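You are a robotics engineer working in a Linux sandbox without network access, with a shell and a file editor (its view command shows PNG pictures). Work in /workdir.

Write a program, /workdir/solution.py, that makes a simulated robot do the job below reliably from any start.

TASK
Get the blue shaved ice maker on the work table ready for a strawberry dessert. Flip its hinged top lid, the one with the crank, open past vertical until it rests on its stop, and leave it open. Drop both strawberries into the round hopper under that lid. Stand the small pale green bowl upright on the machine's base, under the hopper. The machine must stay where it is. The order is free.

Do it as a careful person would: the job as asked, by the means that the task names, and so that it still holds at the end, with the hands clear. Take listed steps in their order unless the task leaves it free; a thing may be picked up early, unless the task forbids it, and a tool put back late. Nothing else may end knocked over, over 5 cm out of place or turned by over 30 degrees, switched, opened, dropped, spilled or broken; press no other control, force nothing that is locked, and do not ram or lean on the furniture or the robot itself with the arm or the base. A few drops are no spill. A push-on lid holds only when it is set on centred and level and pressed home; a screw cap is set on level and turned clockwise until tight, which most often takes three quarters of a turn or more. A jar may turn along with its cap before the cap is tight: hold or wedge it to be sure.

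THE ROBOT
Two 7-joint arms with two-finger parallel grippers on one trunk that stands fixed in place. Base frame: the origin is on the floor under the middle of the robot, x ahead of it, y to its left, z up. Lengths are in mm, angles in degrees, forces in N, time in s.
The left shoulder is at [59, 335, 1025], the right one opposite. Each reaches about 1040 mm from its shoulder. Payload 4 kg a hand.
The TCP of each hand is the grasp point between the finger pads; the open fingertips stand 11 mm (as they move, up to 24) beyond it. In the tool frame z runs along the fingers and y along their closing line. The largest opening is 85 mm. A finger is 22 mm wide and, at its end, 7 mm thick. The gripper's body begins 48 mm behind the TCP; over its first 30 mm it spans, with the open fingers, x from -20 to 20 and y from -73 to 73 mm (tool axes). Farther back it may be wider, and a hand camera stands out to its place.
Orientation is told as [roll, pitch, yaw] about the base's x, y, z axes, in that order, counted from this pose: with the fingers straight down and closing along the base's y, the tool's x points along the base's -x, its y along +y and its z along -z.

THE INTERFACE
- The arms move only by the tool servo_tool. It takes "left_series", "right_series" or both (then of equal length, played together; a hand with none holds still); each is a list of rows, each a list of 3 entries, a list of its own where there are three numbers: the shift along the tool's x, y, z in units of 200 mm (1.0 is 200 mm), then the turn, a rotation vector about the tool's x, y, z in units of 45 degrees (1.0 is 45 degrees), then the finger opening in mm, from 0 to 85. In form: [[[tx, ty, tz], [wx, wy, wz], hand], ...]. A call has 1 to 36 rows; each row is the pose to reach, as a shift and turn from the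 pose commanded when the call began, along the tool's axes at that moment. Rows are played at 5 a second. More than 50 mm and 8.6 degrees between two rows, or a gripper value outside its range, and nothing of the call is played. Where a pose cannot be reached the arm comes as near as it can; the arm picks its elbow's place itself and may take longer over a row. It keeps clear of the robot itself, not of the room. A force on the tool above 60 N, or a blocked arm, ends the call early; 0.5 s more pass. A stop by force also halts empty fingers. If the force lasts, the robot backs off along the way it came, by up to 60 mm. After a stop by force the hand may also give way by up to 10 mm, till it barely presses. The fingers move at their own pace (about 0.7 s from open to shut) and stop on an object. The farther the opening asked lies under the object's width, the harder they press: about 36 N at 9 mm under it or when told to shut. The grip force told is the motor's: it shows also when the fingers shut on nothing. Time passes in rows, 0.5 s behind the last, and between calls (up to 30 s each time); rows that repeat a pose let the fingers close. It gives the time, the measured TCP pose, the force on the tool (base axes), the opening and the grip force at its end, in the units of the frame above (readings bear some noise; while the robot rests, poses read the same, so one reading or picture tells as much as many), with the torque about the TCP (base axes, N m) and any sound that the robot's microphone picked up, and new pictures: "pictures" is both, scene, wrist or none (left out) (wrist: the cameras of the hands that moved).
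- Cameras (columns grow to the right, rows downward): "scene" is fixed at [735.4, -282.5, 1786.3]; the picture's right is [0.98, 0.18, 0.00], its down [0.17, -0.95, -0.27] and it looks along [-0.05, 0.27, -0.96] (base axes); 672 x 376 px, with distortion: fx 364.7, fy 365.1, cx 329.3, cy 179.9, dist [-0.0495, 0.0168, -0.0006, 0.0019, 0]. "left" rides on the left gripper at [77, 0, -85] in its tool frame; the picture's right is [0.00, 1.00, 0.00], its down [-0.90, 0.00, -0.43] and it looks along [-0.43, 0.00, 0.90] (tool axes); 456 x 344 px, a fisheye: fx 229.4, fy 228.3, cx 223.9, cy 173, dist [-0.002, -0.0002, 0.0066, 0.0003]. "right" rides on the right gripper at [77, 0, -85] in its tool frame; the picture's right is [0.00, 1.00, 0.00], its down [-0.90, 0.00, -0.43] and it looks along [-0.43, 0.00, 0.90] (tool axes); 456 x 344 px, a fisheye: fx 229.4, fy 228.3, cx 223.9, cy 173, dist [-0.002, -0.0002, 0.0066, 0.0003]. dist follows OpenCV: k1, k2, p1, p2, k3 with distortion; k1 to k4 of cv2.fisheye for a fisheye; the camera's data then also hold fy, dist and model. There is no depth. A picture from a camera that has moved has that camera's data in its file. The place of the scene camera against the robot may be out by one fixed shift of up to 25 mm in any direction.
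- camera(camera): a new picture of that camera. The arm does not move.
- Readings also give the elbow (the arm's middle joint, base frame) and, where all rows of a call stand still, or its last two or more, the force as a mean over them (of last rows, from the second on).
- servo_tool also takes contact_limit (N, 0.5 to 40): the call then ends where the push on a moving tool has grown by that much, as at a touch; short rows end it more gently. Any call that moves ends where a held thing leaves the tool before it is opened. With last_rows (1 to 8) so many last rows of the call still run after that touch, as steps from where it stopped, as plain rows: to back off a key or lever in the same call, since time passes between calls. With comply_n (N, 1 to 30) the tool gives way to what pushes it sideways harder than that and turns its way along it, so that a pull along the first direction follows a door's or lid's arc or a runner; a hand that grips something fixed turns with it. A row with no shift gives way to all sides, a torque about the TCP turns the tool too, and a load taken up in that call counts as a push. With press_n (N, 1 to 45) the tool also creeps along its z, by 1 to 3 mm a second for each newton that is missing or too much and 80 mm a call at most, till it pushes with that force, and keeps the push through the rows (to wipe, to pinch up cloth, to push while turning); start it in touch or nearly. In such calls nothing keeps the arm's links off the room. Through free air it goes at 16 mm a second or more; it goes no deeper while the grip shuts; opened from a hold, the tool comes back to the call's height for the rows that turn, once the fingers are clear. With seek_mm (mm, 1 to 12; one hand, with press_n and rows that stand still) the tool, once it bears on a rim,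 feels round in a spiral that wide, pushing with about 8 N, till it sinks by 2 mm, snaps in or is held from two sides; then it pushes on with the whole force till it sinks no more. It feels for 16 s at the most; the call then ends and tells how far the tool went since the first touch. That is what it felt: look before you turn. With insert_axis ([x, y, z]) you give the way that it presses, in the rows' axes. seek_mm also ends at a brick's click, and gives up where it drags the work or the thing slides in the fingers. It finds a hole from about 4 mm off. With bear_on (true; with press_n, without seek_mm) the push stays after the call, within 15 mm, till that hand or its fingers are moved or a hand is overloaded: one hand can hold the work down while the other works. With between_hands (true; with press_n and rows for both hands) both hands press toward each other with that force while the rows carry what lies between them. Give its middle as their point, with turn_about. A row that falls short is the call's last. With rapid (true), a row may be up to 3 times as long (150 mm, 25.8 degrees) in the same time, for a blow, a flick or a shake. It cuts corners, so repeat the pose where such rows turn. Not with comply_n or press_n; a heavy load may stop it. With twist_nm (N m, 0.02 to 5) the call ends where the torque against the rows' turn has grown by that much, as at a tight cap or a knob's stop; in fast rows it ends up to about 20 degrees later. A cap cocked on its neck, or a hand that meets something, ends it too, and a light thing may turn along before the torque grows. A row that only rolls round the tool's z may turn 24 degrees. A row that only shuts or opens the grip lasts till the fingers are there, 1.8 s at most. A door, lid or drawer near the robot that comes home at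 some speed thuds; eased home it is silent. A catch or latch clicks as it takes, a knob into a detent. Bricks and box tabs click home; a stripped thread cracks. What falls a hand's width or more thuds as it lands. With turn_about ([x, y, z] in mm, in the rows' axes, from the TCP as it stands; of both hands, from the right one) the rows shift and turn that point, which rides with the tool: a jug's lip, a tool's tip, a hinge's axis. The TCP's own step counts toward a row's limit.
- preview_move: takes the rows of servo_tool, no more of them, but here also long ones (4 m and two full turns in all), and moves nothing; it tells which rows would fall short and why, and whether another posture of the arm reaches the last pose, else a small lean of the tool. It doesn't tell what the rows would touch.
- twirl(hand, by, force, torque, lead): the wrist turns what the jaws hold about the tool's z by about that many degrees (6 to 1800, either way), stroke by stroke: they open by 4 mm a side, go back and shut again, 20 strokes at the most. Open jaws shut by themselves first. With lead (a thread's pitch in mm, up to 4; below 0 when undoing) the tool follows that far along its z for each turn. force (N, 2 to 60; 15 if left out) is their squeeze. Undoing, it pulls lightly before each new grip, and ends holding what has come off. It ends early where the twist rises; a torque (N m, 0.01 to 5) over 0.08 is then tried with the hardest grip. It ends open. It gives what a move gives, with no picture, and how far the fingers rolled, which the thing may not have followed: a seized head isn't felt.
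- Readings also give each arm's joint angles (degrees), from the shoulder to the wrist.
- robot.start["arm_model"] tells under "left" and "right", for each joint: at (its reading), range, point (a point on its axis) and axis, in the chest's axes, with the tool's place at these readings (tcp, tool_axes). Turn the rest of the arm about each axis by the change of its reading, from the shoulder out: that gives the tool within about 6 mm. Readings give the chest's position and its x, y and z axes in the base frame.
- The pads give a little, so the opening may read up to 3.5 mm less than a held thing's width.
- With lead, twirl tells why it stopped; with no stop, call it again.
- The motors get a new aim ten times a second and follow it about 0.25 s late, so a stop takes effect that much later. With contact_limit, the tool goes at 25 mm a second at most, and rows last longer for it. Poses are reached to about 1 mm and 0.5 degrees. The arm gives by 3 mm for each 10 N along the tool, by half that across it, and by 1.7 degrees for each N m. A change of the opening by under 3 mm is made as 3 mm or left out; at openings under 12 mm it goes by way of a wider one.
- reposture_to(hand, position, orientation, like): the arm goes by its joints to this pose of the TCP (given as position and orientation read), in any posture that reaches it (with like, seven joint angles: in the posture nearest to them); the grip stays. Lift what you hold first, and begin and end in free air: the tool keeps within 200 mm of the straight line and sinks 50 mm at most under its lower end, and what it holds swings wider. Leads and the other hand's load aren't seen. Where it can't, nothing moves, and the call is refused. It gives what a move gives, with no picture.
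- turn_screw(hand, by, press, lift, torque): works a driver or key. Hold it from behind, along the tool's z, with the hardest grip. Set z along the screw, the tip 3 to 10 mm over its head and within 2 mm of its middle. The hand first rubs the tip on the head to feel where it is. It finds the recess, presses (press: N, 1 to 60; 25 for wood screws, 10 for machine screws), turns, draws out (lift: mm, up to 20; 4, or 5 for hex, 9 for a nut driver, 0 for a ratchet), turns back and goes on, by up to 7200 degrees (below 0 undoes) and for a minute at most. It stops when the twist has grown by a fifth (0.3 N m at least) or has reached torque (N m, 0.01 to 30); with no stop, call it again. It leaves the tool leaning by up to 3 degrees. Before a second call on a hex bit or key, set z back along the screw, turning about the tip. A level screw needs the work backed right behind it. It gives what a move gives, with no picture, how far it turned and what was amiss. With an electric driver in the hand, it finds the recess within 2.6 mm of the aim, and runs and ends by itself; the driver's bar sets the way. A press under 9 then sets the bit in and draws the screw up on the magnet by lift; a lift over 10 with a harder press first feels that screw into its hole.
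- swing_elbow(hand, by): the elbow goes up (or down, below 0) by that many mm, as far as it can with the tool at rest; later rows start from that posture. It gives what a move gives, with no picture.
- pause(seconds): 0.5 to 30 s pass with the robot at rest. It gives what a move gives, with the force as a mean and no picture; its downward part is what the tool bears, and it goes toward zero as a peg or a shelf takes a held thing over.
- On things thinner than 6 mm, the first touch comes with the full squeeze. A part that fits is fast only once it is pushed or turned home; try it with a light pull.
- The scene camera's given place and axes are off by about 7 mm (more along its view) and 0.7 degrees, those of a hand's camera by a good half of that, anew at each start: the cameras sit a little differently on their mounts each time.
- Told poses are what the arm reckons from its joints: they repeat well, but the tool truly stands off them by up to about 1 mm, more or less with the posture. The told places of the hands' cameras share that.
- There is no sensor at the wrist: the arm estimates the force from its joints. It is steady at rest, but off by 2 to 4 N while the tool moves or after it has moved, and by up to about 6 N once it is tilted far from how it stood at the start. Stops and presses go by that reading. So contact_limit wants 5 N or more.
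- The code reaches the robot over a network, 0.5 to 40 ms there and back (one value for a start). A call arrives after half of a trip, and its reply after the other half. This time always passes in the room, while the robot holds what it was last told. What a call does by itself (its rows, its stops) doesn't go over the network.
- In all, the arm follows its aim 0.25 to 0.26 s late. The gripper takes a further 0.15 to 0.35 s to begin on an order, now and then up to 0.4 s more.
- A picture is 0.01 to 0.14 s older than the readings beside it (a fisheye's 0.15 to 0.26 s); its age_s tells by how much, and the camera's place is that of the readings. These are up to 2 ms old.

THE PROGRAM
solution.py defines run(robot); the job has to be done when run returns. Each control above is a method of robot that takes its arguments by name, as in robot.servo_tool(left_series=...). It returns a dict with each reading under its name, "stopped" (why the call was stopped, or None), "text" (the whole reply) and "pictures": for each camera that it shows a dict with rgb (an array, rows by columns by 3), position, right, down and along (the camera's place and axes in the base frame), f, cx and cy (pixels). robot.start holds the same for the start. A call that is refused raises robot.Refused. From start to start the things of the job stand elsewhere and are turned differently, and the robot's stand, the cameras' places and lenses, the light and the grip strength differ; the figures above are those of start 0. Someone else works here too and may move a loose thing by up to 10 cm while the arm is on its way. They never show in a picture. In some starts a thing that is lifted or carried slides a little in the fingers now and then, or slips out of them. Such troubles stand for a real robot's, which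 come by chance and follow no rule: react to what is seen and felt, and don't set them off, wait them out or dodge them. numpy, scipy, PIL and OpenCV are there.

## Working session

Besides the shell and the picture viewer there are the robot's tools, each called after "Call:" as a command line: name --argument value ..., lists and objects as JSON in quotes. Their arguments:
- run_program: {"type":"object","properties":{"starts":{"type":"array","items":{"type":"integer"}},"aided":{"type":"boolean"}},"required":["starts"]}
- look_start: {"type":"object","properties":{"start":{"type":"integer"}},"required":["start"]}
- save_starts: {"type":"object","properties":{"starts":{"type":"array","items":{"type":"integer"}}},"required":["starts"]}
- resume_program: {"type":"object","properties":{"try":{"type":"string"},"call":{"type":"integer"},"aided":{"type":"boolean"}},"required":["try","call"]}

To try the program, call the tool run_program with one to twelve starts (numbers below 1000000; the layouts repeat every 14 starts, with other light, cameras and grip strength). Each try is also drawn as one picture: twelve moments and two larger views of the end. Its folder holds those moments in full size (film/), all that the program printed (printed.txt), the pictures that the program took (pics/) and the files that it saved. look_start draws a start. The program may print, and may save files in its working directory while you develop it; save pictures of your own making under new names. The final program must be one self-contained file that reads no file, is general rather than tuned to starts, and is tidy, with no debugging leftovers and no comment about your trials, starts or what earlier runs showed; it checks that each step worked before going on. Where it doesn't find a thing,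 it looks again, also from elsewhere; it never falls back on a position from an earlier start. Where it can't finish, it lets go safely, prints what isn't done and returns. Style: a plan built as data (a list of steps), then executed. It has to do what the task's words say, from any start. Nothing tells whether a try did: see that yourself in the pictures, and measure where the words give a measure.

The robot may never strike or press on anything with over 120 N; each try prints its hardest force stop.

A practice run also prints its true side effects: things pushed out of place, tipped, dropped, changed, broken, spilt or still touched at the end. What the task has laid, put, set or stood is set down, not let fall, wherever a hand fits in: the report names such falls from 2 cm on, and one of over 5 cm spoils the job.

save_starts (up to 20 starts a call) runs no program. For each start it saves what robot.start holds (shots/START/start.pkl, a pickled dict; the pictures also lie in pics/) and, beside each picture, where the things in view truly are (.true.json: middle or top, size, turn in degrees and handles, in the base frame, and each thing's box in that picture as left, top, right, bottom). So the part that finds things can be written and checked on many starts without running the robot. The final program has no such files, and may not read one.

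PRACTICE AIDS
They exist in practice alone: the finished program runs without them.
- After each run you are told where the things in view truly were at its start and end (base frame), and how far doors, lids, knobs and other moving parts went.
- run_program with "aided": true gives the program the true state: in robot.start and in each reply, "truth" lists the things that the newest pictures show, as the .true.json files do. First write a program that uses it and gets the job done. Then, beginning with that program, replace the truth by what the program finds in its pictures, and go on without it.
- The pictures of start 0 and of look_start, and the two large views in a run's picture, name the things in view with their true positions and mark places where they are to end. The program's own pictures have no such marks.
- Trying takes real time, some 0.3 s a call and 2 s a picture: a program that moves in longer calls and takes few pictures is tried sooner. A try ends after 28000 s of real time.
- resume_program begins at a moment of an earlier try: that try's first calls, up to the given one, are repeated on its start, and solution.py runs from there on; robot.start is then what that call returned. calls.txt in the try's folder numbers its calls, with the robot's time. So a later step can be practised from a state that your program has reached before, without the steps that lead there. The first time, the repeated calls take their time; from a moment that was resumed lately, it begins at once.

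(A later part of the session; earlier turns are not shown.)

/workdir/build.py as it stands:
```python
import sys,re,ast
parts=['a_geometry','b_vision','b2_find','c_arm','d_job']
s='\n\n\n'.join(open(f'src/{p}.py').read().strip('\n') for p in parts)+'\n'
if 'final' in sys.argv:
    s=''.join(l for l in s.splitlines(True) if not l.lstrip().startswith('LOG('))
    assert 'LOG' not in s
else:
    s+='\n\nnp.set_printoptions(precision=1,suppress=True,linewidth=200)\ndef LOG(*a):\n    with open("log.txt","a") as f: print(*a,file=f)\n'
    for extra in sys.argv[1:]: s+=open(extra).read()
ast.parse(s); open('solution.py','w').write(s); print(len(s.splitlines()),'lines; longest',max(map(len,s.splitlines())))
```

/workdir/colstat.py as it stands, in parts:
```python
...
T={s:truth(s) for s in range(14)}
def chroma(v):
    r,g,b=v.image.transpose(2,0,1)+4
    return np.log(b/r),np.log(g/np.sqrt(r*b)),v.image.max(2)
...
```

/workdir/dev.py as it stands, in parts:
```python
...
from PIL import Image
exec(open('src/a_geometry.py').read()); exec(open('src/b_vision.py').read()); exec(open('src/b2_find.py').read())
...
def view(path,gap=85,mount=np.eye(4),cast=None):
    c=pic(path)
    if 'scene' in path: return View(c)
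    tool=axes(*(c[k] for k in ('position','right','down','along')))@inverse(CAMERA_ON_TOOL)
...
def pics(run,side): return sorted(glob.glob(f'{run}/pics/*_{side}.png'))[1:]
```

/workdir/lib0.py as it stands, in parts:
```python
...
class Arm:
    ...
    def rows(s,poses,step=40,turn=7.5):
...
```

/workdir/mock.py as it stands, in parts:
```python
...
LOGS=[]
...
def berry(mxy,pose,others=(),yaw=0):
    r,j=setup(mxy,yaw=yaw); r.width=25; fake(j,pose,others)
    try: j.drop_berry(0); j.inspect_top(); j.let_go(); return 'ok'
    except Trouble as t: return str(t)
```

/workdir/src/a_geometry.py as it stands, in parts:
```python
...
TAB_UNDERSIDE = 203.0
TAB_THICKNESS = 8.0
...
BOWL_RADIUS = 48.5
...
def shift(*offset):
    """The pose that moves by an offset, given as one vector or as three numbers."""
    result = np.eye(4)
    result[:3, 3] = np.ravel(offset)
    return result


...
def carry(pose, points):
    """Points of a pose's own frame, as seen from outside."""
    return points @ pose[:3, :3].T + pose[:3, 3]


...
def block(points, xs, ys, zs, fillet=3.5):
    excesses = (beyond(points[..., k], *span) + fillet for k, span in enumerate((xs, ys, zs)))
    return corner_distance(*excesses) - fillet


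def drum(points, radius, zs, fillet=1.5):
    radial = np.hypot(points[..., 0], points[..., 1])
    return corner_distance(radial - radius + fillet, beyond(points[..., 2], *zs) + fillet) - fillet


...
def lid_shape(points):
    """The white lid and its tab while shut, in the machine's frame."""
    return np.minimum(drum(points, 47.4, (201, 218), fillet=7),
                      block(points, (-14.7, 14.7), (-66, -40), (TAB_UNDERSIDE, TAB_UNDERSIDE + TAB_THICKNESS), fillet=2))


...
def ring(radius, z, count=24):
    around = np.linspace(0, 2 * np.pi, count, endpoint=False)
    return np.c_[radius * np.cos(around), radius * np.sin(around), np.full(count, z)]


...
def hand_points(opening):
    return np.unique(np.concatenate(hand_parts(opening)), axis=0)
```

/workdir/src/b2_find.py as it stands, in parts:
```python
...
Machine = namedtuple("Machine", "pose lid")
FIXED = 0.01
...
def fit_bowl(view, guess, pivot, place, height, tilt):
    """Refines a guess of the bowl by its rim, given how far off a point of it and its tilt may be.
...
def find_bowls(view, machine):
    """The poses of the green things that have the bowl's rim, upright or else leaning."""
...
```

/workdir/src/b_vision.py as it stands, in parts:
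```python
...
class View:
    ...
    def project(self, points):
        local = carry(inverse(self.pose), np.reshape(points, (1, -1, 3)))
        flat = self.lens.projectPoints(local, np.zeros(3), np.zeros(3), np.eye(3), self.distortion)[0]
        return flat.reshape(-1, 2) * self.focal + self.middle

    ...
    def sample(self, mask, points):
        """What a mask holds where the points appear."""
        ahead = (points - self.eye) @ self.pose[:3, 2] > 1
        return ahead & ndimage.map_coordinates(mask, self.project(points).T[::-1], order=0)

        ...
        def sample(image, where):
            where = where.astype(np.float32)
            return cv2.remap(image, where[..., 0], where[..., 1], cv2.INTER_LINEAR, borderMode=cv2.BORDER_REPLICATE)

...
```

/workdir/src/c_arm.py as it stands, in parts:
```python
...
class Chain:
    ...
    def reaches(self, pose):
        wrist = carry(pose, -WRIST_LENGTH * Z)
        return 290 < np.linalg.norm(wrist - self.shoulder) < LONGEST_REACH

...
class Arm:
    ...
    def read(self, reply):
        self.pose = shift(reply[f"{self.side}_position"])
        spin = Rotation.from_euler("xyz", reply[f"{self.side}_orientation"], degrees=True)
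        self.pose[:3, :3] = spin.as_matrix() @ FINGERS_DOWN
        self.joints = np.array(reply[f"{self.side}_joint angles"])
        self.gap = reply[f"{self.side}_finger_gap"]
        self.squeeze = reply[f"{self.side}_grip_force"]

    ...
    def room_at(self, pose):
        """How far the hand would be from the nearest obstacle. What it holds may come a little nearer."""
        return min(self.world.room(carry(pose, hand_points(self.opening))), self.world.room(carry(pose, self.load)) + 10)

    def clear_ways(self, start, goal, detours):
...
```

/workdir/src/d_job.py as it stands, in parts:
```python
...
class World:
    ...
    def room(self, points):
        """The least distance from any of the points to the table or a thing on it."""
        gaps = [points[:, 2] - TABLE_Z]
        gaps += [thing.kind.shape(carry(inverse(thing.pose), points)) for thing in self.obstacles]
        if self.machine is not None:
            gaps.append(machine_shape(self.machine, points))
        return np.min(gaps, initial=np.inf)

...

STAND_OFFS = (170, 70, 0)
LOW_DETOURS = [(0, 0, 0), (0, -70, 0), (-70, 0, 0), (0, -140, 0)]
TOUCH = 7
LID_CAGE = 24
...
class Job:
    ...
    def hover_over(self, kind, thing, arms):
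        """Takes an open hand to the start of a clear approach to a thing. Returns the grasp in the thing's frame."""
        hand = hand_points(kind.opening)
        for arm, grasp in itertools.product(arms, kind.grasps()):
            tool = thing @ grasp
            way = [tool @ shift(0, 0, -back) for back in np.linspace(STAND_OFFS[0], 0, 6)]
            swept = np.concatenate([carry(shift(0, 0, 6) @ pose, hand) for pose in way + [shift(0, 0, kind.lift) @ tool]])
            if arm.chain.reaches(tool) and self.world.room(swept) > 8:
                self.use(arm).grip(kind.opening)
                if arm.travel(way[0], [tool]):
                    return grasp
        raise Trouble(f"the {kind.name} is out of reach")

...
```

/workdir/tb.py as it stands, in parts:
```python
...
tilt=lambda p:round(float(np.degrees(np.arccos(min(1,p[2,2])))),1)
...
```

```bash
cd /workdir && python - <<'E'
import re
p='src/a_geometry.py'; s=open(p).read()
s=s.replace('''    return np.minimum(drum(points, 47.4, (201, 218), fillet=7),
                      block(points, (-14.7, 14.7), (-66, -40), (TAB_UNDERSIDE, TAB_UNDERSIDE + TAB_THICKNESS), fillet=2))
''','''    tab = block(points, (-14.7, 14.7), (-66, -40), (TAB_UNDERSIDE, TAB_UNDERSIDE + TAB_THICKNESS), fillet=2)
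    return np.minimum(drum(points, 47.4, (201, 218), fillet=7), tab)
''')
open(p,'w').write(s)
p='src/c_arm.py'; s=open(p).read()
s=s.replace('''        return min(self.world.room(carry(pose, hand_points(self.opening))), self.world.room(carry(pose, self.load)) + 10)
''','''        hand, load = carry(pose, hand_points(self.opening)), carry(pose, self.load)
        return min(self.world.room(hand), self.world.room(load) + 10)
''')
open(p,'w').write(s)
p='src/d_job.py'; s=open(p).read()
s=s.replace('''        for arm, grasp in itertools.product(arms, kind.grasps()):
            tool = thing @ grasp
            way = [tool @ shift(0, 0, -back) for back in np.linspace(STAND_OFFS[0], 0, 6)]
            swept = np.concatenate([carry(shift(0, 0, 6) @ pose, hand) for pose in way + [shift(0, 0, kind.lift) @ tool]])
            if arm.chain.reaches(tool) and self.world.room(swept) > 8:
''','''        for margin, arm, grasp in itertools.product(GRASP_MARGINS, arms, kind.grasps()):
            tool = thing @ grasp
            way = [tool @ shift(0, 0, -back) for back in np.linspace(STAND_OFFS[0], 0, 6)]
            swept = np.concatenate([carry(pose, hand) for pose in (*way, shift(0, 0, kind.lift) @ tool)])
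            if arm.chain.reaches(tool) and self.world.room(swept + 6 * Z) > margin:
''')
s=s.replace('''STAND_OFFS = (170, 70, 0)
''','''STAND_OFFS = (170, 70, 0)
GRASP_MARGINS = (8, 4)
''')
open(p,'w').write(s)
E
cat > deck.py <<'E'
from mock import *
import time
for mxy in ([830,-50],[880,-100],[780,0]):
  for p in [(-60,-6,140),(-62,20,140),(-55,-30,140),(-65,50,140),(60,-6,140),(55,-35,140),(-40,-70,12),(40,-70,12),(-50,-30,12),(-94,0,0),(0,99,0),(94,0,0),(0,-99,0),(-94,40,0)]:
    t=time.time(); r=berry(np.array(mxy,float),shift(mxy[0]+p[0],mxy[1]+p[1],710+p[2]))
    print(mxy,p,r,[l for l in LOGS if 'STRAIN' in l][:1],round(time.time()-t,1))
E
python deck.py
```

```text
[830, -50] (-60, -6, 140) ok [] 0.3
[830, -50] (-62, 20, 140) ok [] 0.2
[830, -50] (-55, -30, 140) ok [] 0.3
[830, -50] (-65, 50, 140) ok [] 0.2
[830, -50] (60, -6, 140) the strawberry is out of reach [] 0.1
[830, -50] (55, -35, 140) the strawberry is out of reach [] 0.1
[830, -50] (-40, -70, 12) ok [] 0.3
[830, -50] (40, -70, 12) ok [] 0.4
[830, -50] (-50, -30, 12) the strawberry is out of reach [] 0.2
[830, -50] (-94, 0, 0) ok [] 0.5
[830, -50] (0, 99, 0) the strawberry is out of reach [] 0.2
[830, -50] (94, 0, 0) the strawberry is out of reach [] 0.1
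[830, -50] (0, -99, 0) the strawberry is out of reach [] 0.2
[830, -50] (-94, 40, 0) the strawberry is out of reach [] 0.3
[880, -100] (-60, -6, 140) ok [] 0.5
[880, -100] (-62, 20, 140) ok [] 0.4
[880, -100] (-55, -30, 140) ok [] 0.3
[880, -100] (-65, 50, 140) ok [] 0.4
[880, -100] (60, -6, 140) the strawberry is out of reach [] 0.1
[880, -100] (55, -35, 140) the strawberry is out of reach [] 0.1
[880, -100] (-40, -70, 12) ok [] 0.4
[880, -100] (40, -70, 12) ok [] 0.6
[880, -100] (-50, -30, 12) the strawberry is out of reach [] 0.2
[880, -100] (-94, 0, 0) ok [] 0.6
[880, -100] (0, 99, 0) the strawberry is out of reach [] 0.1
[880, -100] (94, 0, 0) the strawberry is out of reach [] 0.1
[880, -100] (0, -99, 0) the strawberry is out of reach [] 0.1
[880, -100] (-94, 40, 0) the strawberry is out of reach [] 0.2
[780, 0] (-60, -6, 140) ok [] 0.4
[780, 0] (-62, 20, 140) ok [] 0.2
[780, 0] (-55, -30, 140) ok [] 0.3
[780, 0] (-65, 50, 140) ok [] 0.2
[780, 0] (60, -6, 140) the strawberry is out of reach [] 0.2
[780, 0] (55, -35, 140) the strawberry is out of reach [] 0.2
[780, 0] (-40, -70, 12) ok [] 0.3
[780, 0] (40, -70, 12) ok [] 0.4
[780, 0] (-50, -30, 12) the strawberry is out of reach [] 0.3
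[780, 0] (-94, 0, 0) ok [] 0.5
[780, 0] (0, 99, 0) the strawberry is out of reach [] 0.2
[780, 0] (94, 0, 0) the strawberry is out of reach [] 0.1
[780, 0] (0, -99, 0) the strawberry is out of reach [] 0.3
[780, 0] (-94, 40, 0) the strawberry is out of reach [] 0.3
```

```bash
cd /workdir && python build.py src/x_fault.py
```

```text
1155 lines; longest 152
```

Call:
run_program --starts '[122]'

```text
start 122: the program ran to its end; ended at 656 s after 330 calls; force stops 0; side effects: none; picture: runs/022_start122/film.png
truly, at the start (base frame, mm): ice hopper lid middle [880.0, -103.0, 920.0], turned to -0.0 degrees (shut 0.0, open 95.0); strawberry middle [845.0, 282.0, 725.0], turned -29.0 degrees; ice hopper top [880.0, -100.0, 853.0], turned 0.0 degrees; strawberry middle [941.0, 114.0, 725.0], turned 84.0 degrees; small side bowl middle [837.0, -536.0, 731.0], turned 138.0 degrees; shaved ice stand top [880.0, -120.0, 722.0], turned 0.0 degrees
truly, at the end (base frame, mm): ice hopper lid middle [880.0, -30.0, 974.0], turned to 95.0 degrees (shut 0.0, open 95.0); strawberry middle [897.0, -80.0, 866.0], turned 10.0 degrees; ice hopper top [880.0, -100.0, 853.0], turned 0.0 degrees; strawberry middle [870.0, -76.0, 866.0], turned -44.0 degrees; small side bowl middle [878.0, -119.0, 743.0], turned 145.0 degrees
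truly, parts that move: ice hopper lid turns from 0 (shut) to 95 (open) degrees: -0 at the start, -0 to 95 on the way, 95 at the end; shaved ice crank turns from 0 (shut) to 360 (open) degrees: -0 at the start, -0.3 to -0 on the way, -0.3 at the end; dumpling press leaf turns from 0 (shut) to 180 (open) degrees: -0 at the start, -0 to -0 on the way, -0 at the end
Trouble while trying to drop one strawberry into the hopper: the left arm stopped: the held thing left the tool
Trouble while trying to drop one strawberry into the hopper: the left arm stopped: the held thing left the tool
Trouble while trying to stand the bowl on the base under the hopper: the right arm stopped: the held thing left the tool
Trouble while trying to stand the bowl on the base under the hopper: the right arm stopped: the held thing left the tool
The machine is ready.
```

```bash
cd /workdir && python build.py final && grep -n "FAULT\|LOG\|open(" solution.py; grep -n "#" solution.py | grep -v -- "-----"; md5sum solution.py
```

```text
1108 lines; longest 118
902:    def lid_is_open(self):
730:# A strawberry is light and bruises easily, so the fingers feel for it in small steps and barely press.
766:# Camera stations as (eye, target, up). Lookouts are in the base frame, the others lie about the machine.
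833:    # -- the machine
883:    # -- the lid
905:    # -- picking up
987:    # -- the strawberries
1008:    # -- the bowl
1029:        # The bowl is round, so its frame may be turned until the fingers are on its -y side.
1103:    # Someone else works here too, so whatever was done is looked over once more and mended if need be.
0e0d9685dff676026f1da9f4b77348ef  solution.py
```

Call:
run_program --starts '[200,201,202,203,204,205,206]'

```text
start 200: the program ran to its end; ended at 305 s after 146 calls; force stops 0; side effects: none; picture: runs/023_start200/film.png
truly, at the start (base frame, mm): ice hopper lid middle [880.0, -53.0, 920.0], turned to -0.0 degrees (shut 0.0, open 95.0); strawberry middle [811.0, 72.0, 725.0], turned -162.0 degrees; ice hopper top [880.0, -50.0, 853.0], turned 0.0 degrees; strawberry middle [931.0, 107.0, 725.0], turned 125.0 degrees; small side bowl middle [844.0, -310.0, 731.0], turned 72.0 degrees; shaved ice stand top [880.0, -70.0, 722.0], turned 0.0 degrees
truly, at the end (base frame, mm): ice hopper lid middle [880.0, 20.0, 974.0], turned to 95.0 degrees (shut 0.0, open 95.0); strawberry middle [854.0, -48.0, 866.0], turned -71.0 degrees; ice hopper top [880.0, -50.0, 853.0], turned 0.0 degrees; strawberry middle [903.0, -62.0, 868.0], turned 97.0 degrees; small side bowl middle [880.0, -71.0, 743.0], turned 70.0 degrees
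truly, parts that move: ice hopper lid turns from 0 (shut) to 95 (open) degrees: -0 at the start, -0 to 95 on the way, 95 at the end; shaved ice crank turns from 0 (shut) to 360 (open) degrees: -0 at the start, -0.3 to -0 on the way, -0.3 at the end; dumpling press leaf turns from 0 (shut) to 180 (open) degrees: -0 at the start, -0 to -0 on the way, -0 at the end
The machine is ready.

start 201: the program ran to its end; ended at 336 s after 159 calls; force stops 0; side effects: none; picture: runs/023_start201/film.png
truly, at the start (base frame, mm): ice hopper lid middle [830.0, -53.0, 920.0], turned to -0.0 degrees (shut 0.0, open 95.0); strawberry middle [692.0, 121.0, 725.0], turned -21.0 degrees; strawberry middle [879.0, 195.0, 725.0], turned -10.0 degrees; small side bowl middle [744.0, -435.0, 731.0], turned 53.0 degrees; shaved ice stand top [830.0, -70.0, 722.0], turned 0.0 degrees
truly, at the end (base frame, mm): ice hopper lid middle [830.0, 20.0, 974.0], turned to 95.0 degrees (shut 0.0, open 95.0); strawberry middle [824.0, -54.0, 866.0], turned -119.0 degrees; ice hopper top [830.0, -50.0, 853.0], turned 0.0 degrees; strawberry middle [855.0, -57.0, 867.0], turned -48.0 degrees; small side bowl middle [834.0, -70.0, 743.0], turned 60.0 degrees; shaved ice stand top [830.0, -70.0, 722.0], turned 0.0 degrees
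truly, parts that move: ice hopper lid turns from 0 (shut) to 95 (open) degrees: -0 at the start, -0 to 95 on the way, 95 at the end; shaved ice crank turns from 0 (shut) to 360 (open) degrees: -0 at the start, -0.3 to -0 on the way, -0.3 at the end; dumpling press leaf turns from 0 (shut) to 180 (open) degrees: -0 at the start, -0 to -0 on the way, -0 at the end
The machine is ready.

start 202: the program ran to its end; ended at 326 s after 157 calls; force stops 0; side effects: none; picture: runs/023_start202/film.png
truly, at the start (base frame, mm): ice hopper lid middle [830.0, -53.0, 920.0], turned to -0.0 degrees (shut 0.0, open 95.0); strawberry middle [664.0, 168.0, 725.0], turned -126.0 degrees; ice hopper top [830.0, -50.0, 853.0], turned 0.0 degrees; strawberry middle [878.0, 209.0, 725.0], turned -1.0 degrees; small side bowl middle [840.0, -333.0, 731.0], turned 31.0 degrees; shaved ice stand top [830.0, -70.0, 722.0], turned 0.0 degrees
truly, at the end (base frame, mm): ice hopper lid middle [830.0, 20.0, 974.0], turned to 95.0 degrees (shut 0.0, open 95.0); strawberry middle [849.0, -32.0, 867.0], turned -48.0 degrees; ice hopper top [830.0, -50.0, 853.0], turned 0.0 degrees; strawberry middle [826.0, -76.0, 867.0], turned -110.0 degrees; small side bowl middle [832.0, -71.0, 743.0], turned 26.0 degrees
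truly, parts that move: ice hopper lid turns from 0 (shut) to 95 (open) degrees: -0 at the start, -0 to 95 on the way, 95 at the end; shaved ice crank turns from 0 (shut) to 360 (open) degrees: -0 at the start, -0.2 to -0 on the way, -0.2 at the end; dumpling press leaf turns from 0 (shut) to 180 (open) degrees: -0 at the start, -0 to -0 on the way, -0 at the end
The machine is ready.

start 203: the program ran to its end; ended at 330 s after 159 calls; force stops 0; side effects: none; picture: runs/023_start203/film.png
truly, at the start (base frame, mm): ice hopper lid middle [780.0, -3.0, 920.0], turned to -0.0 degrees (shut 0.0, open 95.0); strawberry middle [658.0, 20.0, 725.0], turned -49.0 degrees; strawberry middle [786.0, 174.0, 725.0], turned -90.0 degrees; small side bowl middle [671.0, -275.0, 731.0], turned -32.0 degrees; shaved ice stand top [780.0, -20.0, 722.0], turned 0.0 degrees
truly, at the end (base frame, mm): ice hopper lid middle [780.0, 70.0, 974.0], turned to 95.0 degrees (shut 0.0, open 95.0); strawberry middle [761.0, -10.0, 866.0], turned -78.0 degrees; ice hopper top [780.0, 0.0, 853.0], turned 0.0 degrees; strawberry middle [783.0, 8.0, 867.0], turned -131.0 degrees; small side bowl middle [779.0, -21.0, 743.0], turned -22.0 degrees; shaved ice stand top [780.0, -20.0, 722.0], turned 0.0 degrees; shaved ice crank middle [823.0, 104.0, 968.0], turned to -0.2 degrees (shut 0.0, open 360.0)
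truly, parts that move: ice hopper lid turns from 0 (shut) to 95 (open) degrees: -0 at the start, -0 to 95 on the way, 95 at the end; shaved ice crank turns from 0 (shut) to 360 (open) degrees: -0 at the start, -0.2 to -0 on the way, -0.2 at the end; dumpling press leaf turns from 0 (shut) to 180 (open) degrees: -0 at the start, -0 to -0 on the way, -0 at the end; hot water key slides from 0 (shut) to 2 (open) mm: -0 at the start, -0 to -0 on the way, -0 at the end
The machine is ready.

start 204: the program ran to its end; ended at 922 s after 581 calls; force stops 0; side effects: none; picture: runs/023_start204/film.png
truly, at the start (base frame, mm): ice hopper lid middle [830.0, -103.0, 920.0], turned to -0.0 degrees (shut 0.0, open 95.0); strawberry middle [693.0, 19.0, 725.0], turned 26.0 degrees; ice hopper top [830.0, -100.0, 853.0], turned 0.0 degrees; strawberry middle [680.0, 301.0, 725.0], turned -83.0 degrees; small side bowl middle [873.0, -271.0, 731.0], turned 170.0 degrees; shaved ice stand top [830.0, -120.0, 722.0], turned 0.0 degrees
truly, at the end (base frame, mm): ice hopper lid middle [830.0, -30.0, 974.0], turned to 95.0 degrees (shut 0.0, open 95.0); strawberry middle [826.0, -115.0, 866.0], turned -92.0 degrees; ice hopper top [830.0, -100.0, 853.0], turned 0.0 degrees; strawberry middle [837.0, -74.0, 868.0], turned 69.0 degrees; small side bowl middle [875.0, -270.0, 731.0], turned 169.0 degrees
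truly, parts that move: ice hopper lid turns from 0 (shut) to 95 (open) degrees: -0 at the start, -0 to 95 on the way, 95 at the end; shaved ice crank turns from 0 (shut) to 360 (open) degrees: -0 at the start, -0.2 to -0 on the way, -0.2 at the end; dumpling press leaf turns from 0 (shut) to 180 (open) degrees: -0 at the start, -0 to -0 on the way, -0 at the end
Trouble while trying to stand the bowl on the base under the hopper: the bowl does not stay in one place
Trouble while trying to stand the bowl on the base under the hopper: there is no way under the deck
Trouble while trying to stand the bowl on the base under the hopper: the bowl does not stay in one place
Trouble while trying to stand the bowl on the base under the hopper: the bowl does not stay in one place
Trouble while trying to stand the bowl on the base under the hopper: the bowl does not stay in one place
Not done: stand the bowl on the base under the hopper

start 205: the program ran to its end; ended at 364 s after 176 calls; force stops 0; side effects: none; picture: runs/023_start205/film.png
truly, at the start (base frame, mm): ice hopper lid middle [830.0, -53.0, 920.0], turned to -0.0 degrees (shut 0.0, open 95.0); strawberry middle [764.0, 71.0, 725.0], turned 31.0 degrees; ice hopper top [830.0, -50.0, 853.0], turned 0.0 degrees; strawberry middle [832.0, 384.0, 725.0], turned 173.0 degrees; small side bowl middle [843.0, -286.0, 731.0], turned -119.0 degrees; shaved ice stand top [830.0, -70.0, 722.0], turned 0.0 degrees
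truly, at the end (base frame, mm): ice hopper lid middle [830.0, 20.0, 974.0], turned to 95.0 degrees (shut 0.0, open 95.0); strawberry middle [816.0, -73.0, 867.0], turned 9.0 degrees; ice hopper top [830.0, -50.0, 853.0], turned 0.0 degrees; strawberry middle [826.0, -44.0, 866.0], turned -64.0 degrees; small side bowl middle [829.0, -69.0, 743.0], turned -110.0 degrees
truly, parts that move: ice hopper lid turns from 0 (shut) to 95 (open) degrees: -0 at the start, -0 to 95 on the way, 95 at the end; shaved ice crank turns from 0 (shut) to 360 (open) degrees: -0 at the start, -0.3 to -0 on the way, -0.3 at the end; dumpling press leaf turns from 0 (shut) to 180 (open) degrees: -0 at the start, -0 to -0 on the way, -0 at the end; hot water unlock key slides from 0 (shut) to 2 (open) mm: -0 at the start, -0 to -0 on the way, -0 at the end
The machine is ready.

start 206: the program ran to its end; ended at 615 s after 348 calls; force stops 0; side effects: none; picture: runs/023_start206/film.png
truly, at the start (base frame, mm): ice hopper lid middle [880.0, -103.0, 920.0], turned to -0.0 degrees (shut 0.0, open 95.0); strawberry middle [845.0, 282.0, 725.0], turned -29.0 degrees; ice hopper top [880.0, -100.0, 853.0], turned 0.0 degrees; strawberry middle [941.0, 114.0, 725.0], turned 84.0 degrees; small side bowl middle [837.0, -536.0, 731.0], turned 138.0 degrees; shaved ice stand top [880.0, -120.0, 722.0], turned 0.0 degrees
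truly, at the end (base frame, mm): ice hopper lid middle [880.0, -30.0, 974.0], turned to 95.0 degrees (shut 0.0, open 95.0); strawberry middle [887.0, -100.0, 867.0], turned 43.0 degrees; ice hopper top [880.0, -99.0, 853.0], turned 0.0 degrees; strawberry middle [856.0, -104.0, 866.0], turned 84.0 degrees; small side bowl middle [837.0, -536.0, 731.0], turned 138.0 degrees
truly, parts that move: ice hopper lid turns from 0 (shut) to 95 (open) degrees: -0 at the start, -0 to 95 on the way, 95 at the end; shaved ice crank turns from 0 (shut) to 360 (open) degrees: -0 at the start, -0.2 to -0 on the way, -0.2 at the end; dumpling press leaf turns from 0 (shut) to 180 (open) degrees: -0 at the start, -0 to -0 on the way, -0 at the end
Trouble while trying to stand the bowl on the base under the hopper: the bowl is no longer there
Trouble while trying to stand the bowl on the base under the hopper: the bowl is no longer there
Trouble while trying to stand the bowl on the base under the hopper: the bowl is no longer there
Trouble while trying to stand the bowl on the base under the hopper: the bowl is no longer there
Trouble while trying to stand the bowl on the base under the hopper: the bowl does not stay in one place
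Not done: stand the bowl on the base under the hopper
```

```bash
cd /workdir && cat regress.py colstat.py dev.py mont.py; for s in 204 206; do ls runs/023_start$s/pics | grep png | tr '\n' ' '; echo; done
```

```text
"""bowl finding on all saved right-hand and scene pictures"""
from colstat import *
from multiprocessing import Pool
def one(a):
    d,s=a; B,M,Bo=T[s%14]; mach=Machine(shift(M),95); fs=pics(d,'right')
    cast=np.median([view(f).cast for f in fs[:3]]); out=[]
    for f in pics(d,'scene')[:1]+fs[:1]+fs[4:12]:
        v=view(f,30,cast=cast); r=[]
        for b in find_bowls(v,mach):
            e=np.linalg.norm(b[:2,3]-Bo[:2]); l=b[:3,3]-M
            r.append(f'{e:.0f}' if e<25 else f'({l[0]:.0f},{l[1]:.0f},{l[2]:.0f})'+('' if tilt(b)<1 else f't{tilt(b):.0f}'))
        out.append('+'.join(r) or '-')
    return f'{s} cast {cast:.3f} '+' '.join(out)
if __name__=='__main__':
    with Pool(2) as p:
        for r in p.imap(one,list(runs())): print(r)
from tb import *
import re,pickle
T={s:truth(s) for s in range(14)}
def chroma(v):
    r,g,b=v.image.transpose(2,0,1)+4
    return np.log(b/r),np.log(g/np.sqrt(r*b)),v.image.max(2)
def runs():
    seen=set()
    for d in sorted(glob.glob('runs/0*_start*')):
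        s=int(d.split('start')[1])
        if d[5:8] in('008','009','011','020') or int(d[5:8])>20 and len(glob.glob(d+'/pics/*png'))>25:
            yield d,s
if __name__=='__main__':
  for d,s in runs():
    B,M,Bo=T[s%14]; row=f'{s}'
    for side in ('scene','right'):
        fs=pics(d,side)
        f=fs[0] if side=='scene' else fs[4] if len(fs)>4 else None
        if side=='right':
            # first hover picture over the bowl
            best=[f for f in fs[4:] if 200<np.linalg.norm(np.array(json.load(open(f.replace('.png','.json')))['position'])-Bo)<330]
            if not best: continue
            f=best[0]
        v=view(f,30); cold,verd,light=chroma(v)
        P=np.concatenate([ring(r,42,60) for r in np.linspace(3,26 if side=='scene' else 40,10)])+Bo*(1,1,0)+710*Z
        px=v.project(P).round().astype(int); ok=(px>=0).all(1)&(px[:,0]<v.image.shape[1])&(px[:,1]<v.image.shape[0]); px=px[ok]
        g=lambda a:a[px[:,1],px[:,0]]
        # neutral reference
        w=view(fs[0] if side=='right' else f); c2,v2,l2=chroma(w); m=(l2>150)&(l2<245)&(abs(c2)<.25)&(abs(v2)<.06)
        row+=f" | {side[0]} cold {np.percentile(g(cold),[10,50,90]).round(2)} verd {np.percentile(g(verd),[10,50,90]).round(3)} L{np.median(g(light)):.0f} in {g(v.colours['green']).mean():.2f} white {np.median(c2[m]):.2f} {np.median(v2[m]):.3f}"
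    print(row)
import json,glob,numpy as np
LOG=lambda *a:None
from PIL import Image
exec(open('src/a_geometry.py').read()); exec(open('src/b_vision.py').read()); exec(open('src/b2_find.py').read())
np.set_printoptions(precision=3,suppress=True,linewidth=200)
def pic(path):
    c=json.load(open(path.replace('.png','.json'))); c['rgb']=np.array(Image.open(path).convert('RGB')); return c
def view(path,gap=85,mount=np.eye(4),cast=None):
    c=pic(path)
    if 'scene' in path: return View(c)
    tool=axes(*(c[k] for k in ('position','right','down','along')))@inverse(CAMERA_ON_TOOL)
    return View(c,Camera(mount,cast),[carry(tool,p) for p in hand_parts(gap)])
RUNS={'runs/005_start0':(880,-50),'runs/006_start1':(830,-100),'runs/006_start4':(880,-50),'runs/006_start7':(780,0),'runs/006_start10':(880,-100)}
def pics(run,side): return sorted(glob.glob(f'{run}/pics/*_{side}.png'))[1:]
import sys
from PIL import Image
out,cols,sc=sys.argv[1],int(sys.argv[2]),float(sys.argv[3]); fs=sys.argv[4:]
ims=[Image.open(f).convert('RGB') for f in fs]
ims=[i.resize((int(i.width*sc),int(i.height*sc)),Image.BICUBIC) for i in ims]
w=max(i.width for i in ims);h=max(i.height for i in ims)
W=Image.new('RGB',(w*cols,h*((len(ims)+cols-1)//cols)))
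for k,i in enumerate(ims): W.paste(i,(w*(k%cols),h*(k//cols)))
W.save(out)
000_left.png 000_right.png 000_scene.png 005_scene.png 009_left.png 012_left.png 016_left.png 022_right.png 026_right.png 030_right.png 031_scene.png 044_right.png 045_scene.png 054_left.png 058_left.png 062_left.png 095_left.png 096_scene.png 101_left.png 108_left.png 112_left.png 115_left.png 141_left.png 142_scene.png 150_right.png 156_right.png 159_right.png 163_right.png 166_right.png 171_right.png 175_right.png 178_right.png 181_right.png 186_right.png 190_right.png 193_right.png 196_right.png 201_right.png 205_right.png 208_right.png 211_right.png 216_right.png 220_right.png 223_right.png 226_right.png 233_right.png 236_right.png 239_right.png 242_right.png 246_right.png 252_right.png 258_right.png 261_right.png 264_right.png 267_right.png 272_right.png 276_right.png 279_right.png 282_right.png 287_right.png 290_right.png 294_right.png 297_right.png 302_right.png 305_right.png 308_right.png 311_right.png 317_right.png 320_right.png 323_right.png 330_right.png 342_right.png 343_scene.png 348_right.png 351_right.png 354_right.png 357_right.png 362_right.png 366_right.png 369_right.png 372_right.png 377_right.png 380_right.png 383_right.png 386_right.png 392_right.png 395_right.png 398_right.png 401_right.png 406_right.png 409_right.png 413_right.png 416_right.png 421_right.png 424_right.png 427_right.png 430_right.png 437_right.png 440_right.png 443_right.png 446_right.png 449_right.png 452_right.png 458_right.png 461_right.png 464_right.png 467_right.png 472_right.png 475_right.png 478_right.png 483_right.png 487_right.png 490_right.png 495_right.png 498_right.png 503_right.png 506_right.png 509_right.png 514_right.png 517_right.png 521_right.png 524_right.png 530_right.png 531_scene.png 536_right.png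 539_right.png 542_right.png 545_right.png 550_right.png 553_right.png 556_right.png 559_right.png 565_right.png 568_right.png 571_right.png 574_right.png 579_right.png 582_right.png 585_right.png 588_right.png 593_right.png 597_right.png 600_right.png 603_right.png 608_right.png 611_right.png 614_right.png 617_right.png 624_right.png 630_right.png 
000_left.png 000_right.png 000_scene.png 005_scene.png 009_left.png 013_left.png 016_left.png 023_right.png 026_right.png 030_right.png 031_scene.png 044_right.png 045_scene.png 054_left.png 061_left.png 065_left.png 068_left.png 095_right.png 096_scene.png 104_left.png 110_left.png 114_left.png 117_left.png 148_right.png 149_scene.png 154_right.png 157_right.png 163_right.png 170_right.png 173_right.png 176_right.png 179_right.png 185_right.png 188_right.png 194_right.png 200_right.png 204_right.png 205_scene.png 210_right.png 216_right.png 220_right.png 223_right.png 228_right.png 231_right.png 236_right.png 240_right.png 243_right.png 246_right.png 252_right.png 258_right.png 261_right.png 265_right.png 268_right.png 272_right.png 275_right.png 278_right.png 282_right.png 285_scene.png 290_right.png 296_right.png 299_right.png 305_right.png 311_right.png 314_right.png 315_scene.png 320_right.png 326_right.png 329_right.png 332_right.png 335_right.png 341_right.png 344_right.png 349_right.png 352_right.png 357_right.png 360_right.png 367_right.png 373_right.png 380_right.png 383_right.png 387_right.png 
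```

```bash
cd /workdir && cat > masks.py <<'E'
from colstat import *
import sys
def show(d,names,out):
    fs=pics(d,'right'); casts=[view(f).cast for f in fs[:3]]; cast=np.median(casts); print(d,np.round(casts,3))
    s=int(d.split('start')[1]); B,M,Bo=T[s%14]; mach=Machine(shift(M),95); rows=[]
    for n in names:
        v=view(f'{d}/pics/{n}_right.png',30,cast=cast); im=np.array(pic(f'{d}/pics/{n}_right.png')['rgb'])
        ov=im.copy(); ov[v.colours['green']]=(0,255,0); ov[~v.free]//=2
        rows.append(np.vstack([im,ov]))
        print(n,[((b[:3,3]-Bo*(1,1,0)).round(1).tolist(),round(tilt(b))) for b in find_bowls(v,mach)])
    Image.fromarray(np.hstack(rows)).save(out)
if __name__=='__main__': show(sys.argv[1],sys.argv[3:],sys.argv[2])
E
python masks.py runs/023_start204 /tmp/a.png 150 156 159 163; python masks.py runs/023_start206 /tmp/b.png 154 157 163 170
```

```text
runs/023_start204 [0.011 0.016 0.02 ]
150 [([4.9, 0.0, 710.0], 0)]
156 [([4.6, -0.4, 710.0], 0)]
159 []
163 []
runs/023_start206 [0.023 0.029 0.033]
154 []
157 []
163 []
170 []
```

View /tmp/a.png

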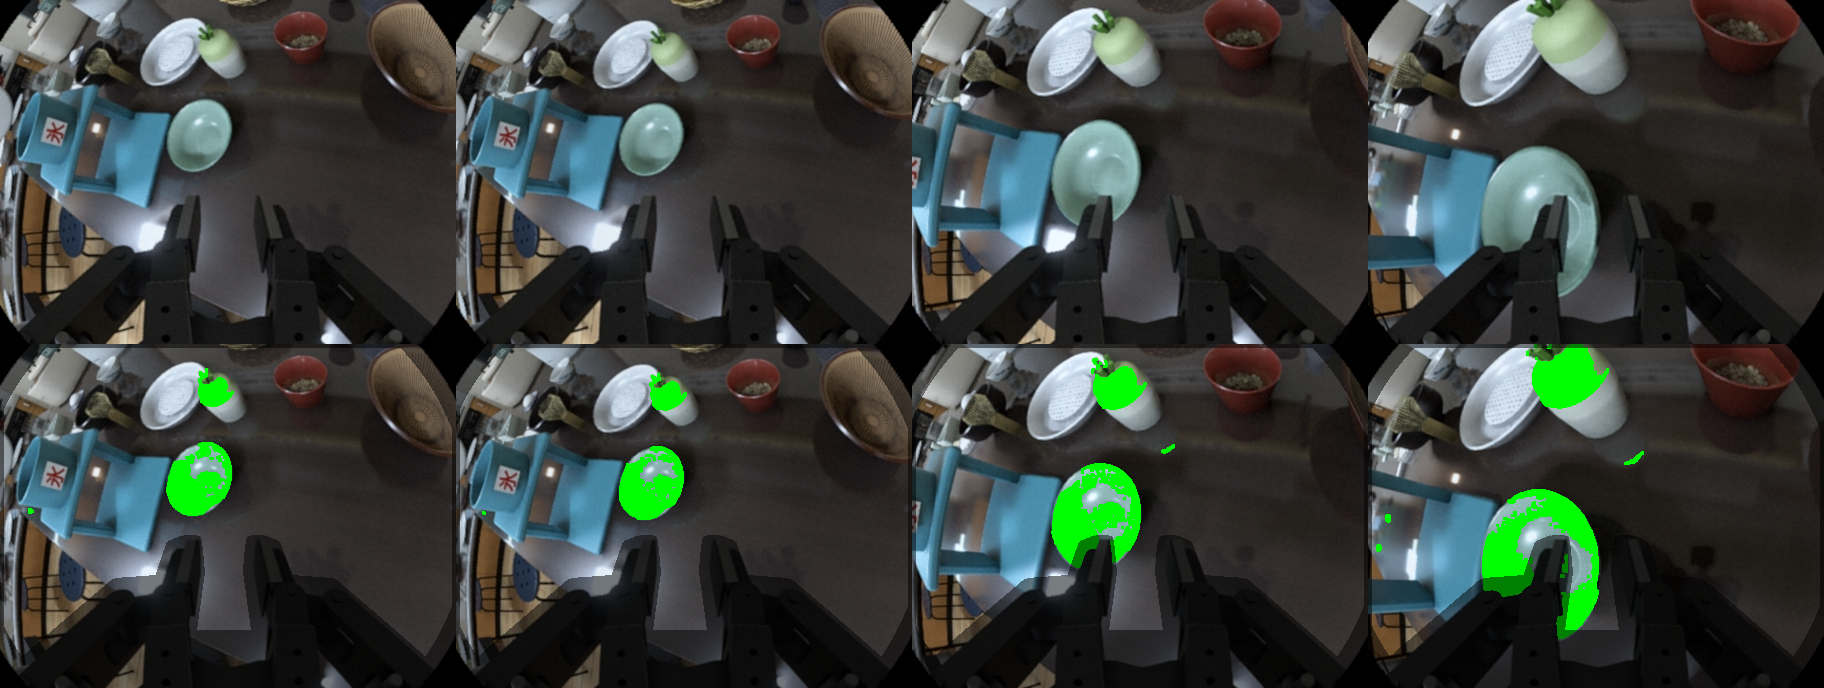

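View /tmp/b.png

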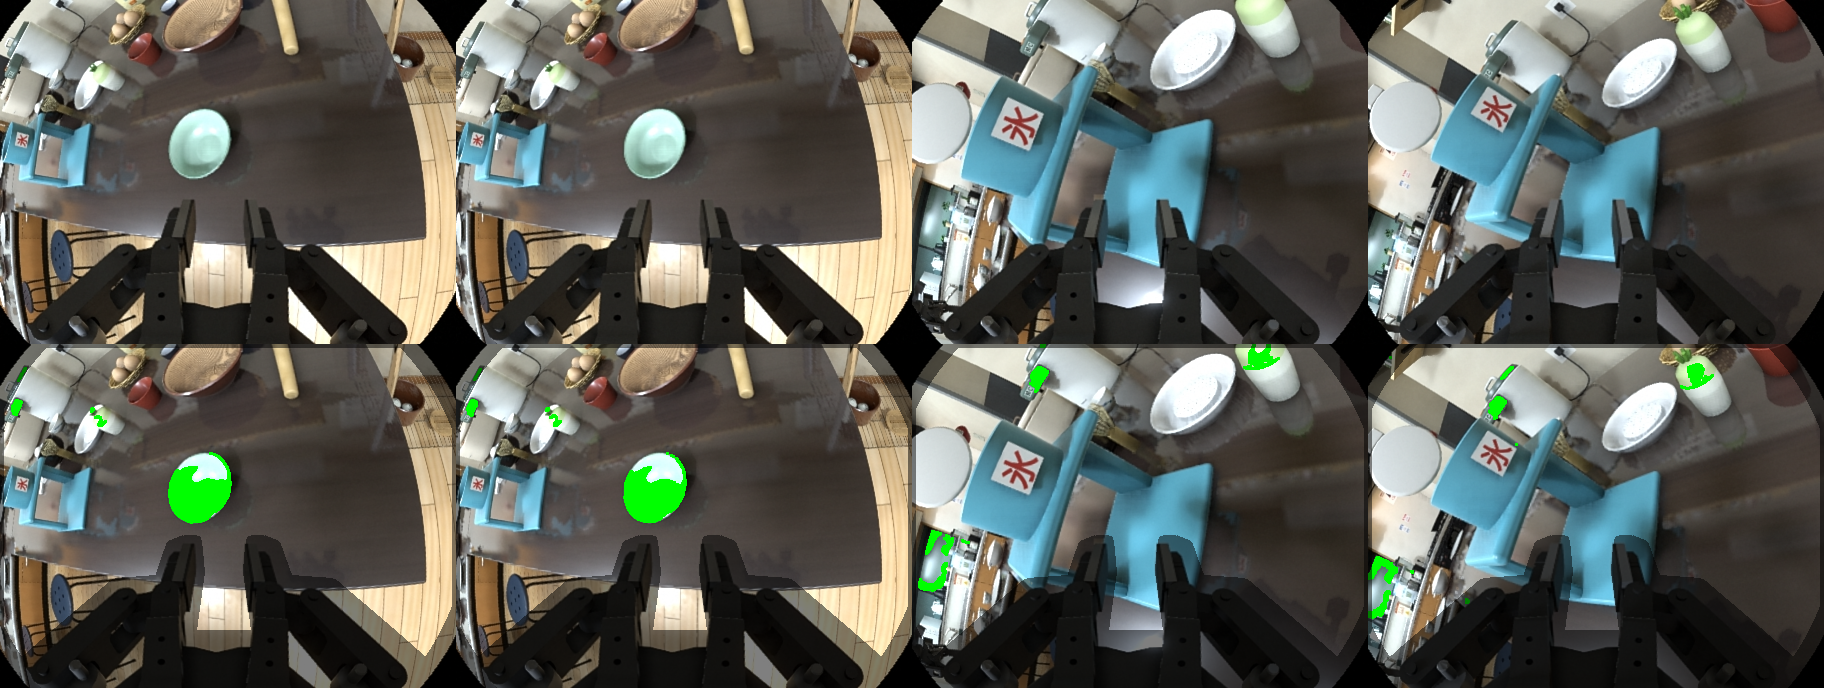

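```bash
cd /workdir && cat tb.py | head -30; nproc; cat > why.py <<'E'
from colstat import *
for d,names in (('runs/023_start204',['150','159','163']),('runs/023_start206',['154','157']),('runs/020_start125',[f[-13:-10] for f in pics('runs/020_start125','right')[4:7]])):
    fs=pics(d,'right'); cast=np.median([view(f).cast for f in fs[:3]])
    s=int(d.split('start')[1]); B,M,Bo=T[s%14]; mach=Machine(shift(M),95)
    for n in names:
        v=view(f'{d}/pics/{n}_right.png',30,cast=cast)
        bowl,sup=fit_bowl(v,shift(*Bo[:2],710),42*Z,20,FIXED,FIXED)
        c,ve,l=chroma(v); ve=ve-cast
        out=[]
        for sh in (.5,.88,1.12):
            P=carry(bowl,ring(sh*BOWL_RADIUS,42,72)); ok=v.sample(v.free,P); px=v.project(P[ok]).round().astype(int)
            g=lambda a:a[px[:,1],px[:,0]]
            out.append(f"{sh}: n{ok.sum()} green {g(v.colours['green']).mean():.2f} cold {np.percentile(g(c),[5,50,95]).round(2)} verd {np.percentile(g(ve),[5,50,95]).round(3)} L {np.percentile(g(l),[5,50,95]).round()}")
        print(d,n,(bowl[:2,3]-Bo[:2]).round(1),sup); print('   '+'\n   '.join(out))
E
python why.py
```

```text
from dev import *
import time,pickle
mounts=pickle.load(open('mounts.pkl','rb'))
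def truth(s):
    T={}
    for c in ['scene','left','right']:
        for t in json.load(open(f'shots/{s}/pics/000_{c}.true.json'))['things']: T[(t['name'],tuple(t.get('centre',t.get('top'))))]=t
    return np.array([k[1] for k in T if k[0]=='strawberry']),np.array([t['pivot']-HINGE for k,t in T.items() if k[0]=='ice hopper lid'][0]),np.array([k[1] for k in T if 'bowl' in k[0]][0])
def V(run,n,side,gap):
    m=mounts[(run,side)]; return view(f'{run}/pics/{n:03d}_{side}.png',gap,displace(m[:3],m[3:]))
tilt=lambda p:round(float(np.degrees(np.arccos(min(1,p[2,2])))),1)
if __name__=='__main__':
  run='runs/006_start1'; B,M,Bo=truth(1); mach=Machine(shift(M),95)
  for n,g in ((65,50),(71,50),(79,25),(101,50),(107,50),(115,25)):
    print(n,[(b[:3,3]-B[np.linalg.norm(B-b[:3,3],axis=1).argmin()])[:2] for b in find_berries(V(run,n,'left',g),mach)])
  for n,g in ((92,38),(95,38),(129,38),(132,38)):
    v=V(run,n,'left',g); print(n,count_in_hopper(v,mach),len(find_berries(v,mach))); m,f,al=measure_lid(v,mach); print(m.lid,f.values[:3],f.share,al)
  for run,xy in RUNS.items():
    s=int(run.split('start')[1]); B,M,Bo=truth(s); mach=Machine(shift(M),95)
    for f in pics(run,'right')[-11:]:
        n=int(f.split('/')[-1][:3]); v=V(run,n,'right',85 if f==pics(run,'right')[-1] else 20)
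        for w,a,b in find_bowls(v,mach):
            print(s,n,round(w),'|',*[f'{(p[:3,3]-M).round(1)} t{tilt(p)} s{ft.support} {ft.share:.2f} f{fl:.2f} |' for p,ft,fl in (a,b)])
    print('true',Bo-M)
2
runs/023_start204 150 [4.9 0. ] 98
   0.5: n72 green 0.74 cold [0.21 0.23 0.24] verd [0.084 0.113 0.141] L [124. 158. 189.]
   0.88: n72 green 0.76 cold [0.18 0.21 0.24] verd [0.093 0.115 0.18 ] L [111. 168. 193.]
   1.12: n72 green 0.00 cold [-0.24 -0.02  0.8 ] verd [-0.076 -0.026  0.204] L [16. 44. 93.]
runs/023_start204 159 [3.9 0.2] 0
   0.5: n58 green 0.67 cold [0.19 0.23 0.24] verd [0.085 0.112 0.155] L [107. 164. 198.]
   0.88: n59 green 0.76 cold [0.15 0.23 0.24] verd [0.099 0.114 0.149] L [124. 184. 199.]
   1.12: n60 green 0.00 cold [-0.31 -0.05  0.79] verd [-0.072 -0.001  0.197] L [ 13.  42. 152.]
runs/023_start204 163 [-1.3  0.8] 0
   0.5: n26 green 0.65 cold [0.09 0.23 0.25] verd [-0.005  0.125  0.146] L [124. 148. 253.]
   0.88: n47 green 0.72 cold [0.21 0.23 0.25] verd [0.1   0.114 0.144] L [126. 166. 183.]
   1.12: n45 green 0.02 cold [-0.22 -0.02  0.79] verd [-0.058  0.083  0.193] L [  9.  44. 173.]
runs/023_start206 154 [-2.8  5.5] 0
   0.5: n72 green 0.82 cold [0.12 0.17 0.17] verd [0.033 0.111 0.141] L [171. 227. 255.]
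   0.88: n72 green 0.64 cold [0.08 0.12 0.18] verd [0.025 0.096 0.175] L [142. 190. 255.]
   1.12: n72 green 0.00 cold [-0.24 -0.15 -0.09] verd [-0.066 -0.045  0.023] L [29. 79. 96.]
runs/023_start206 157 [-3.1  5.2] 0
   0.5: n72 green 0.82 cold [0.1  0.17 0.18] verd [0.021 0.11  0.142] L [174. 232. 255.]
   0.88: n72 green 0.61 cold [0.08 0.12 0.18] verd [0.018 0.092 0.17 ] L [151. 209. 255.]
   1.12: n72 green 0.00 cold [-0.24 -0.15 -0.1 ] verd [-0.067 -0.046  0.029] L [32. 82. 99.]
runs/020_start125 146 [-0.7  6.2] 194
   0.5: n72 green 1.00 cold [0.11 0.13 0.14] verd [0.082 0.112 0.149] L [121. 180. 226.]
   0.88: n72 green 1.00 cold [0.08 0.12 0.14] verd [0.093 0.113 0.182] L [118. 191. 236.]
   1.12: n72 green 0.00 cold [-0.37 -0.17 -0.09] verd [-0.07  -0.048  0.034] L [17. 63. 83.]
runs/020_start125 149 [-0.7  6.2] 195
   0.5: n72 green 1.00 cold [0.11 0.13 0.14] verd [0.08  0.112 0.153] L [122. 182. 227.]
   0.88: n72 green 1.00 cold [0.08 0.12 0.14] verd [0.093 0.113 0.181] L [119. 192. 237.]
   1.12: n72 green 0.00 cold [-0.37 -0.17 -0.08] verd [-0.069 -0.048  0.033] L [17. 63. 83.]Traceback (most recent call last):
  File "/workdir/why.py", line 11, in <module>
    P=carry(bowl,ring(sh*BOWL_RADIUS,42,72)); ok=v.sample(v.free,P); px=v.project(P[ok]).round().astype(int)
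                                                                        ~~~~~~~~~^^^^^^^
  File "<string>", line 65, in project
AttributeError: 'NoneType' object has no attribute 'reshape'
```

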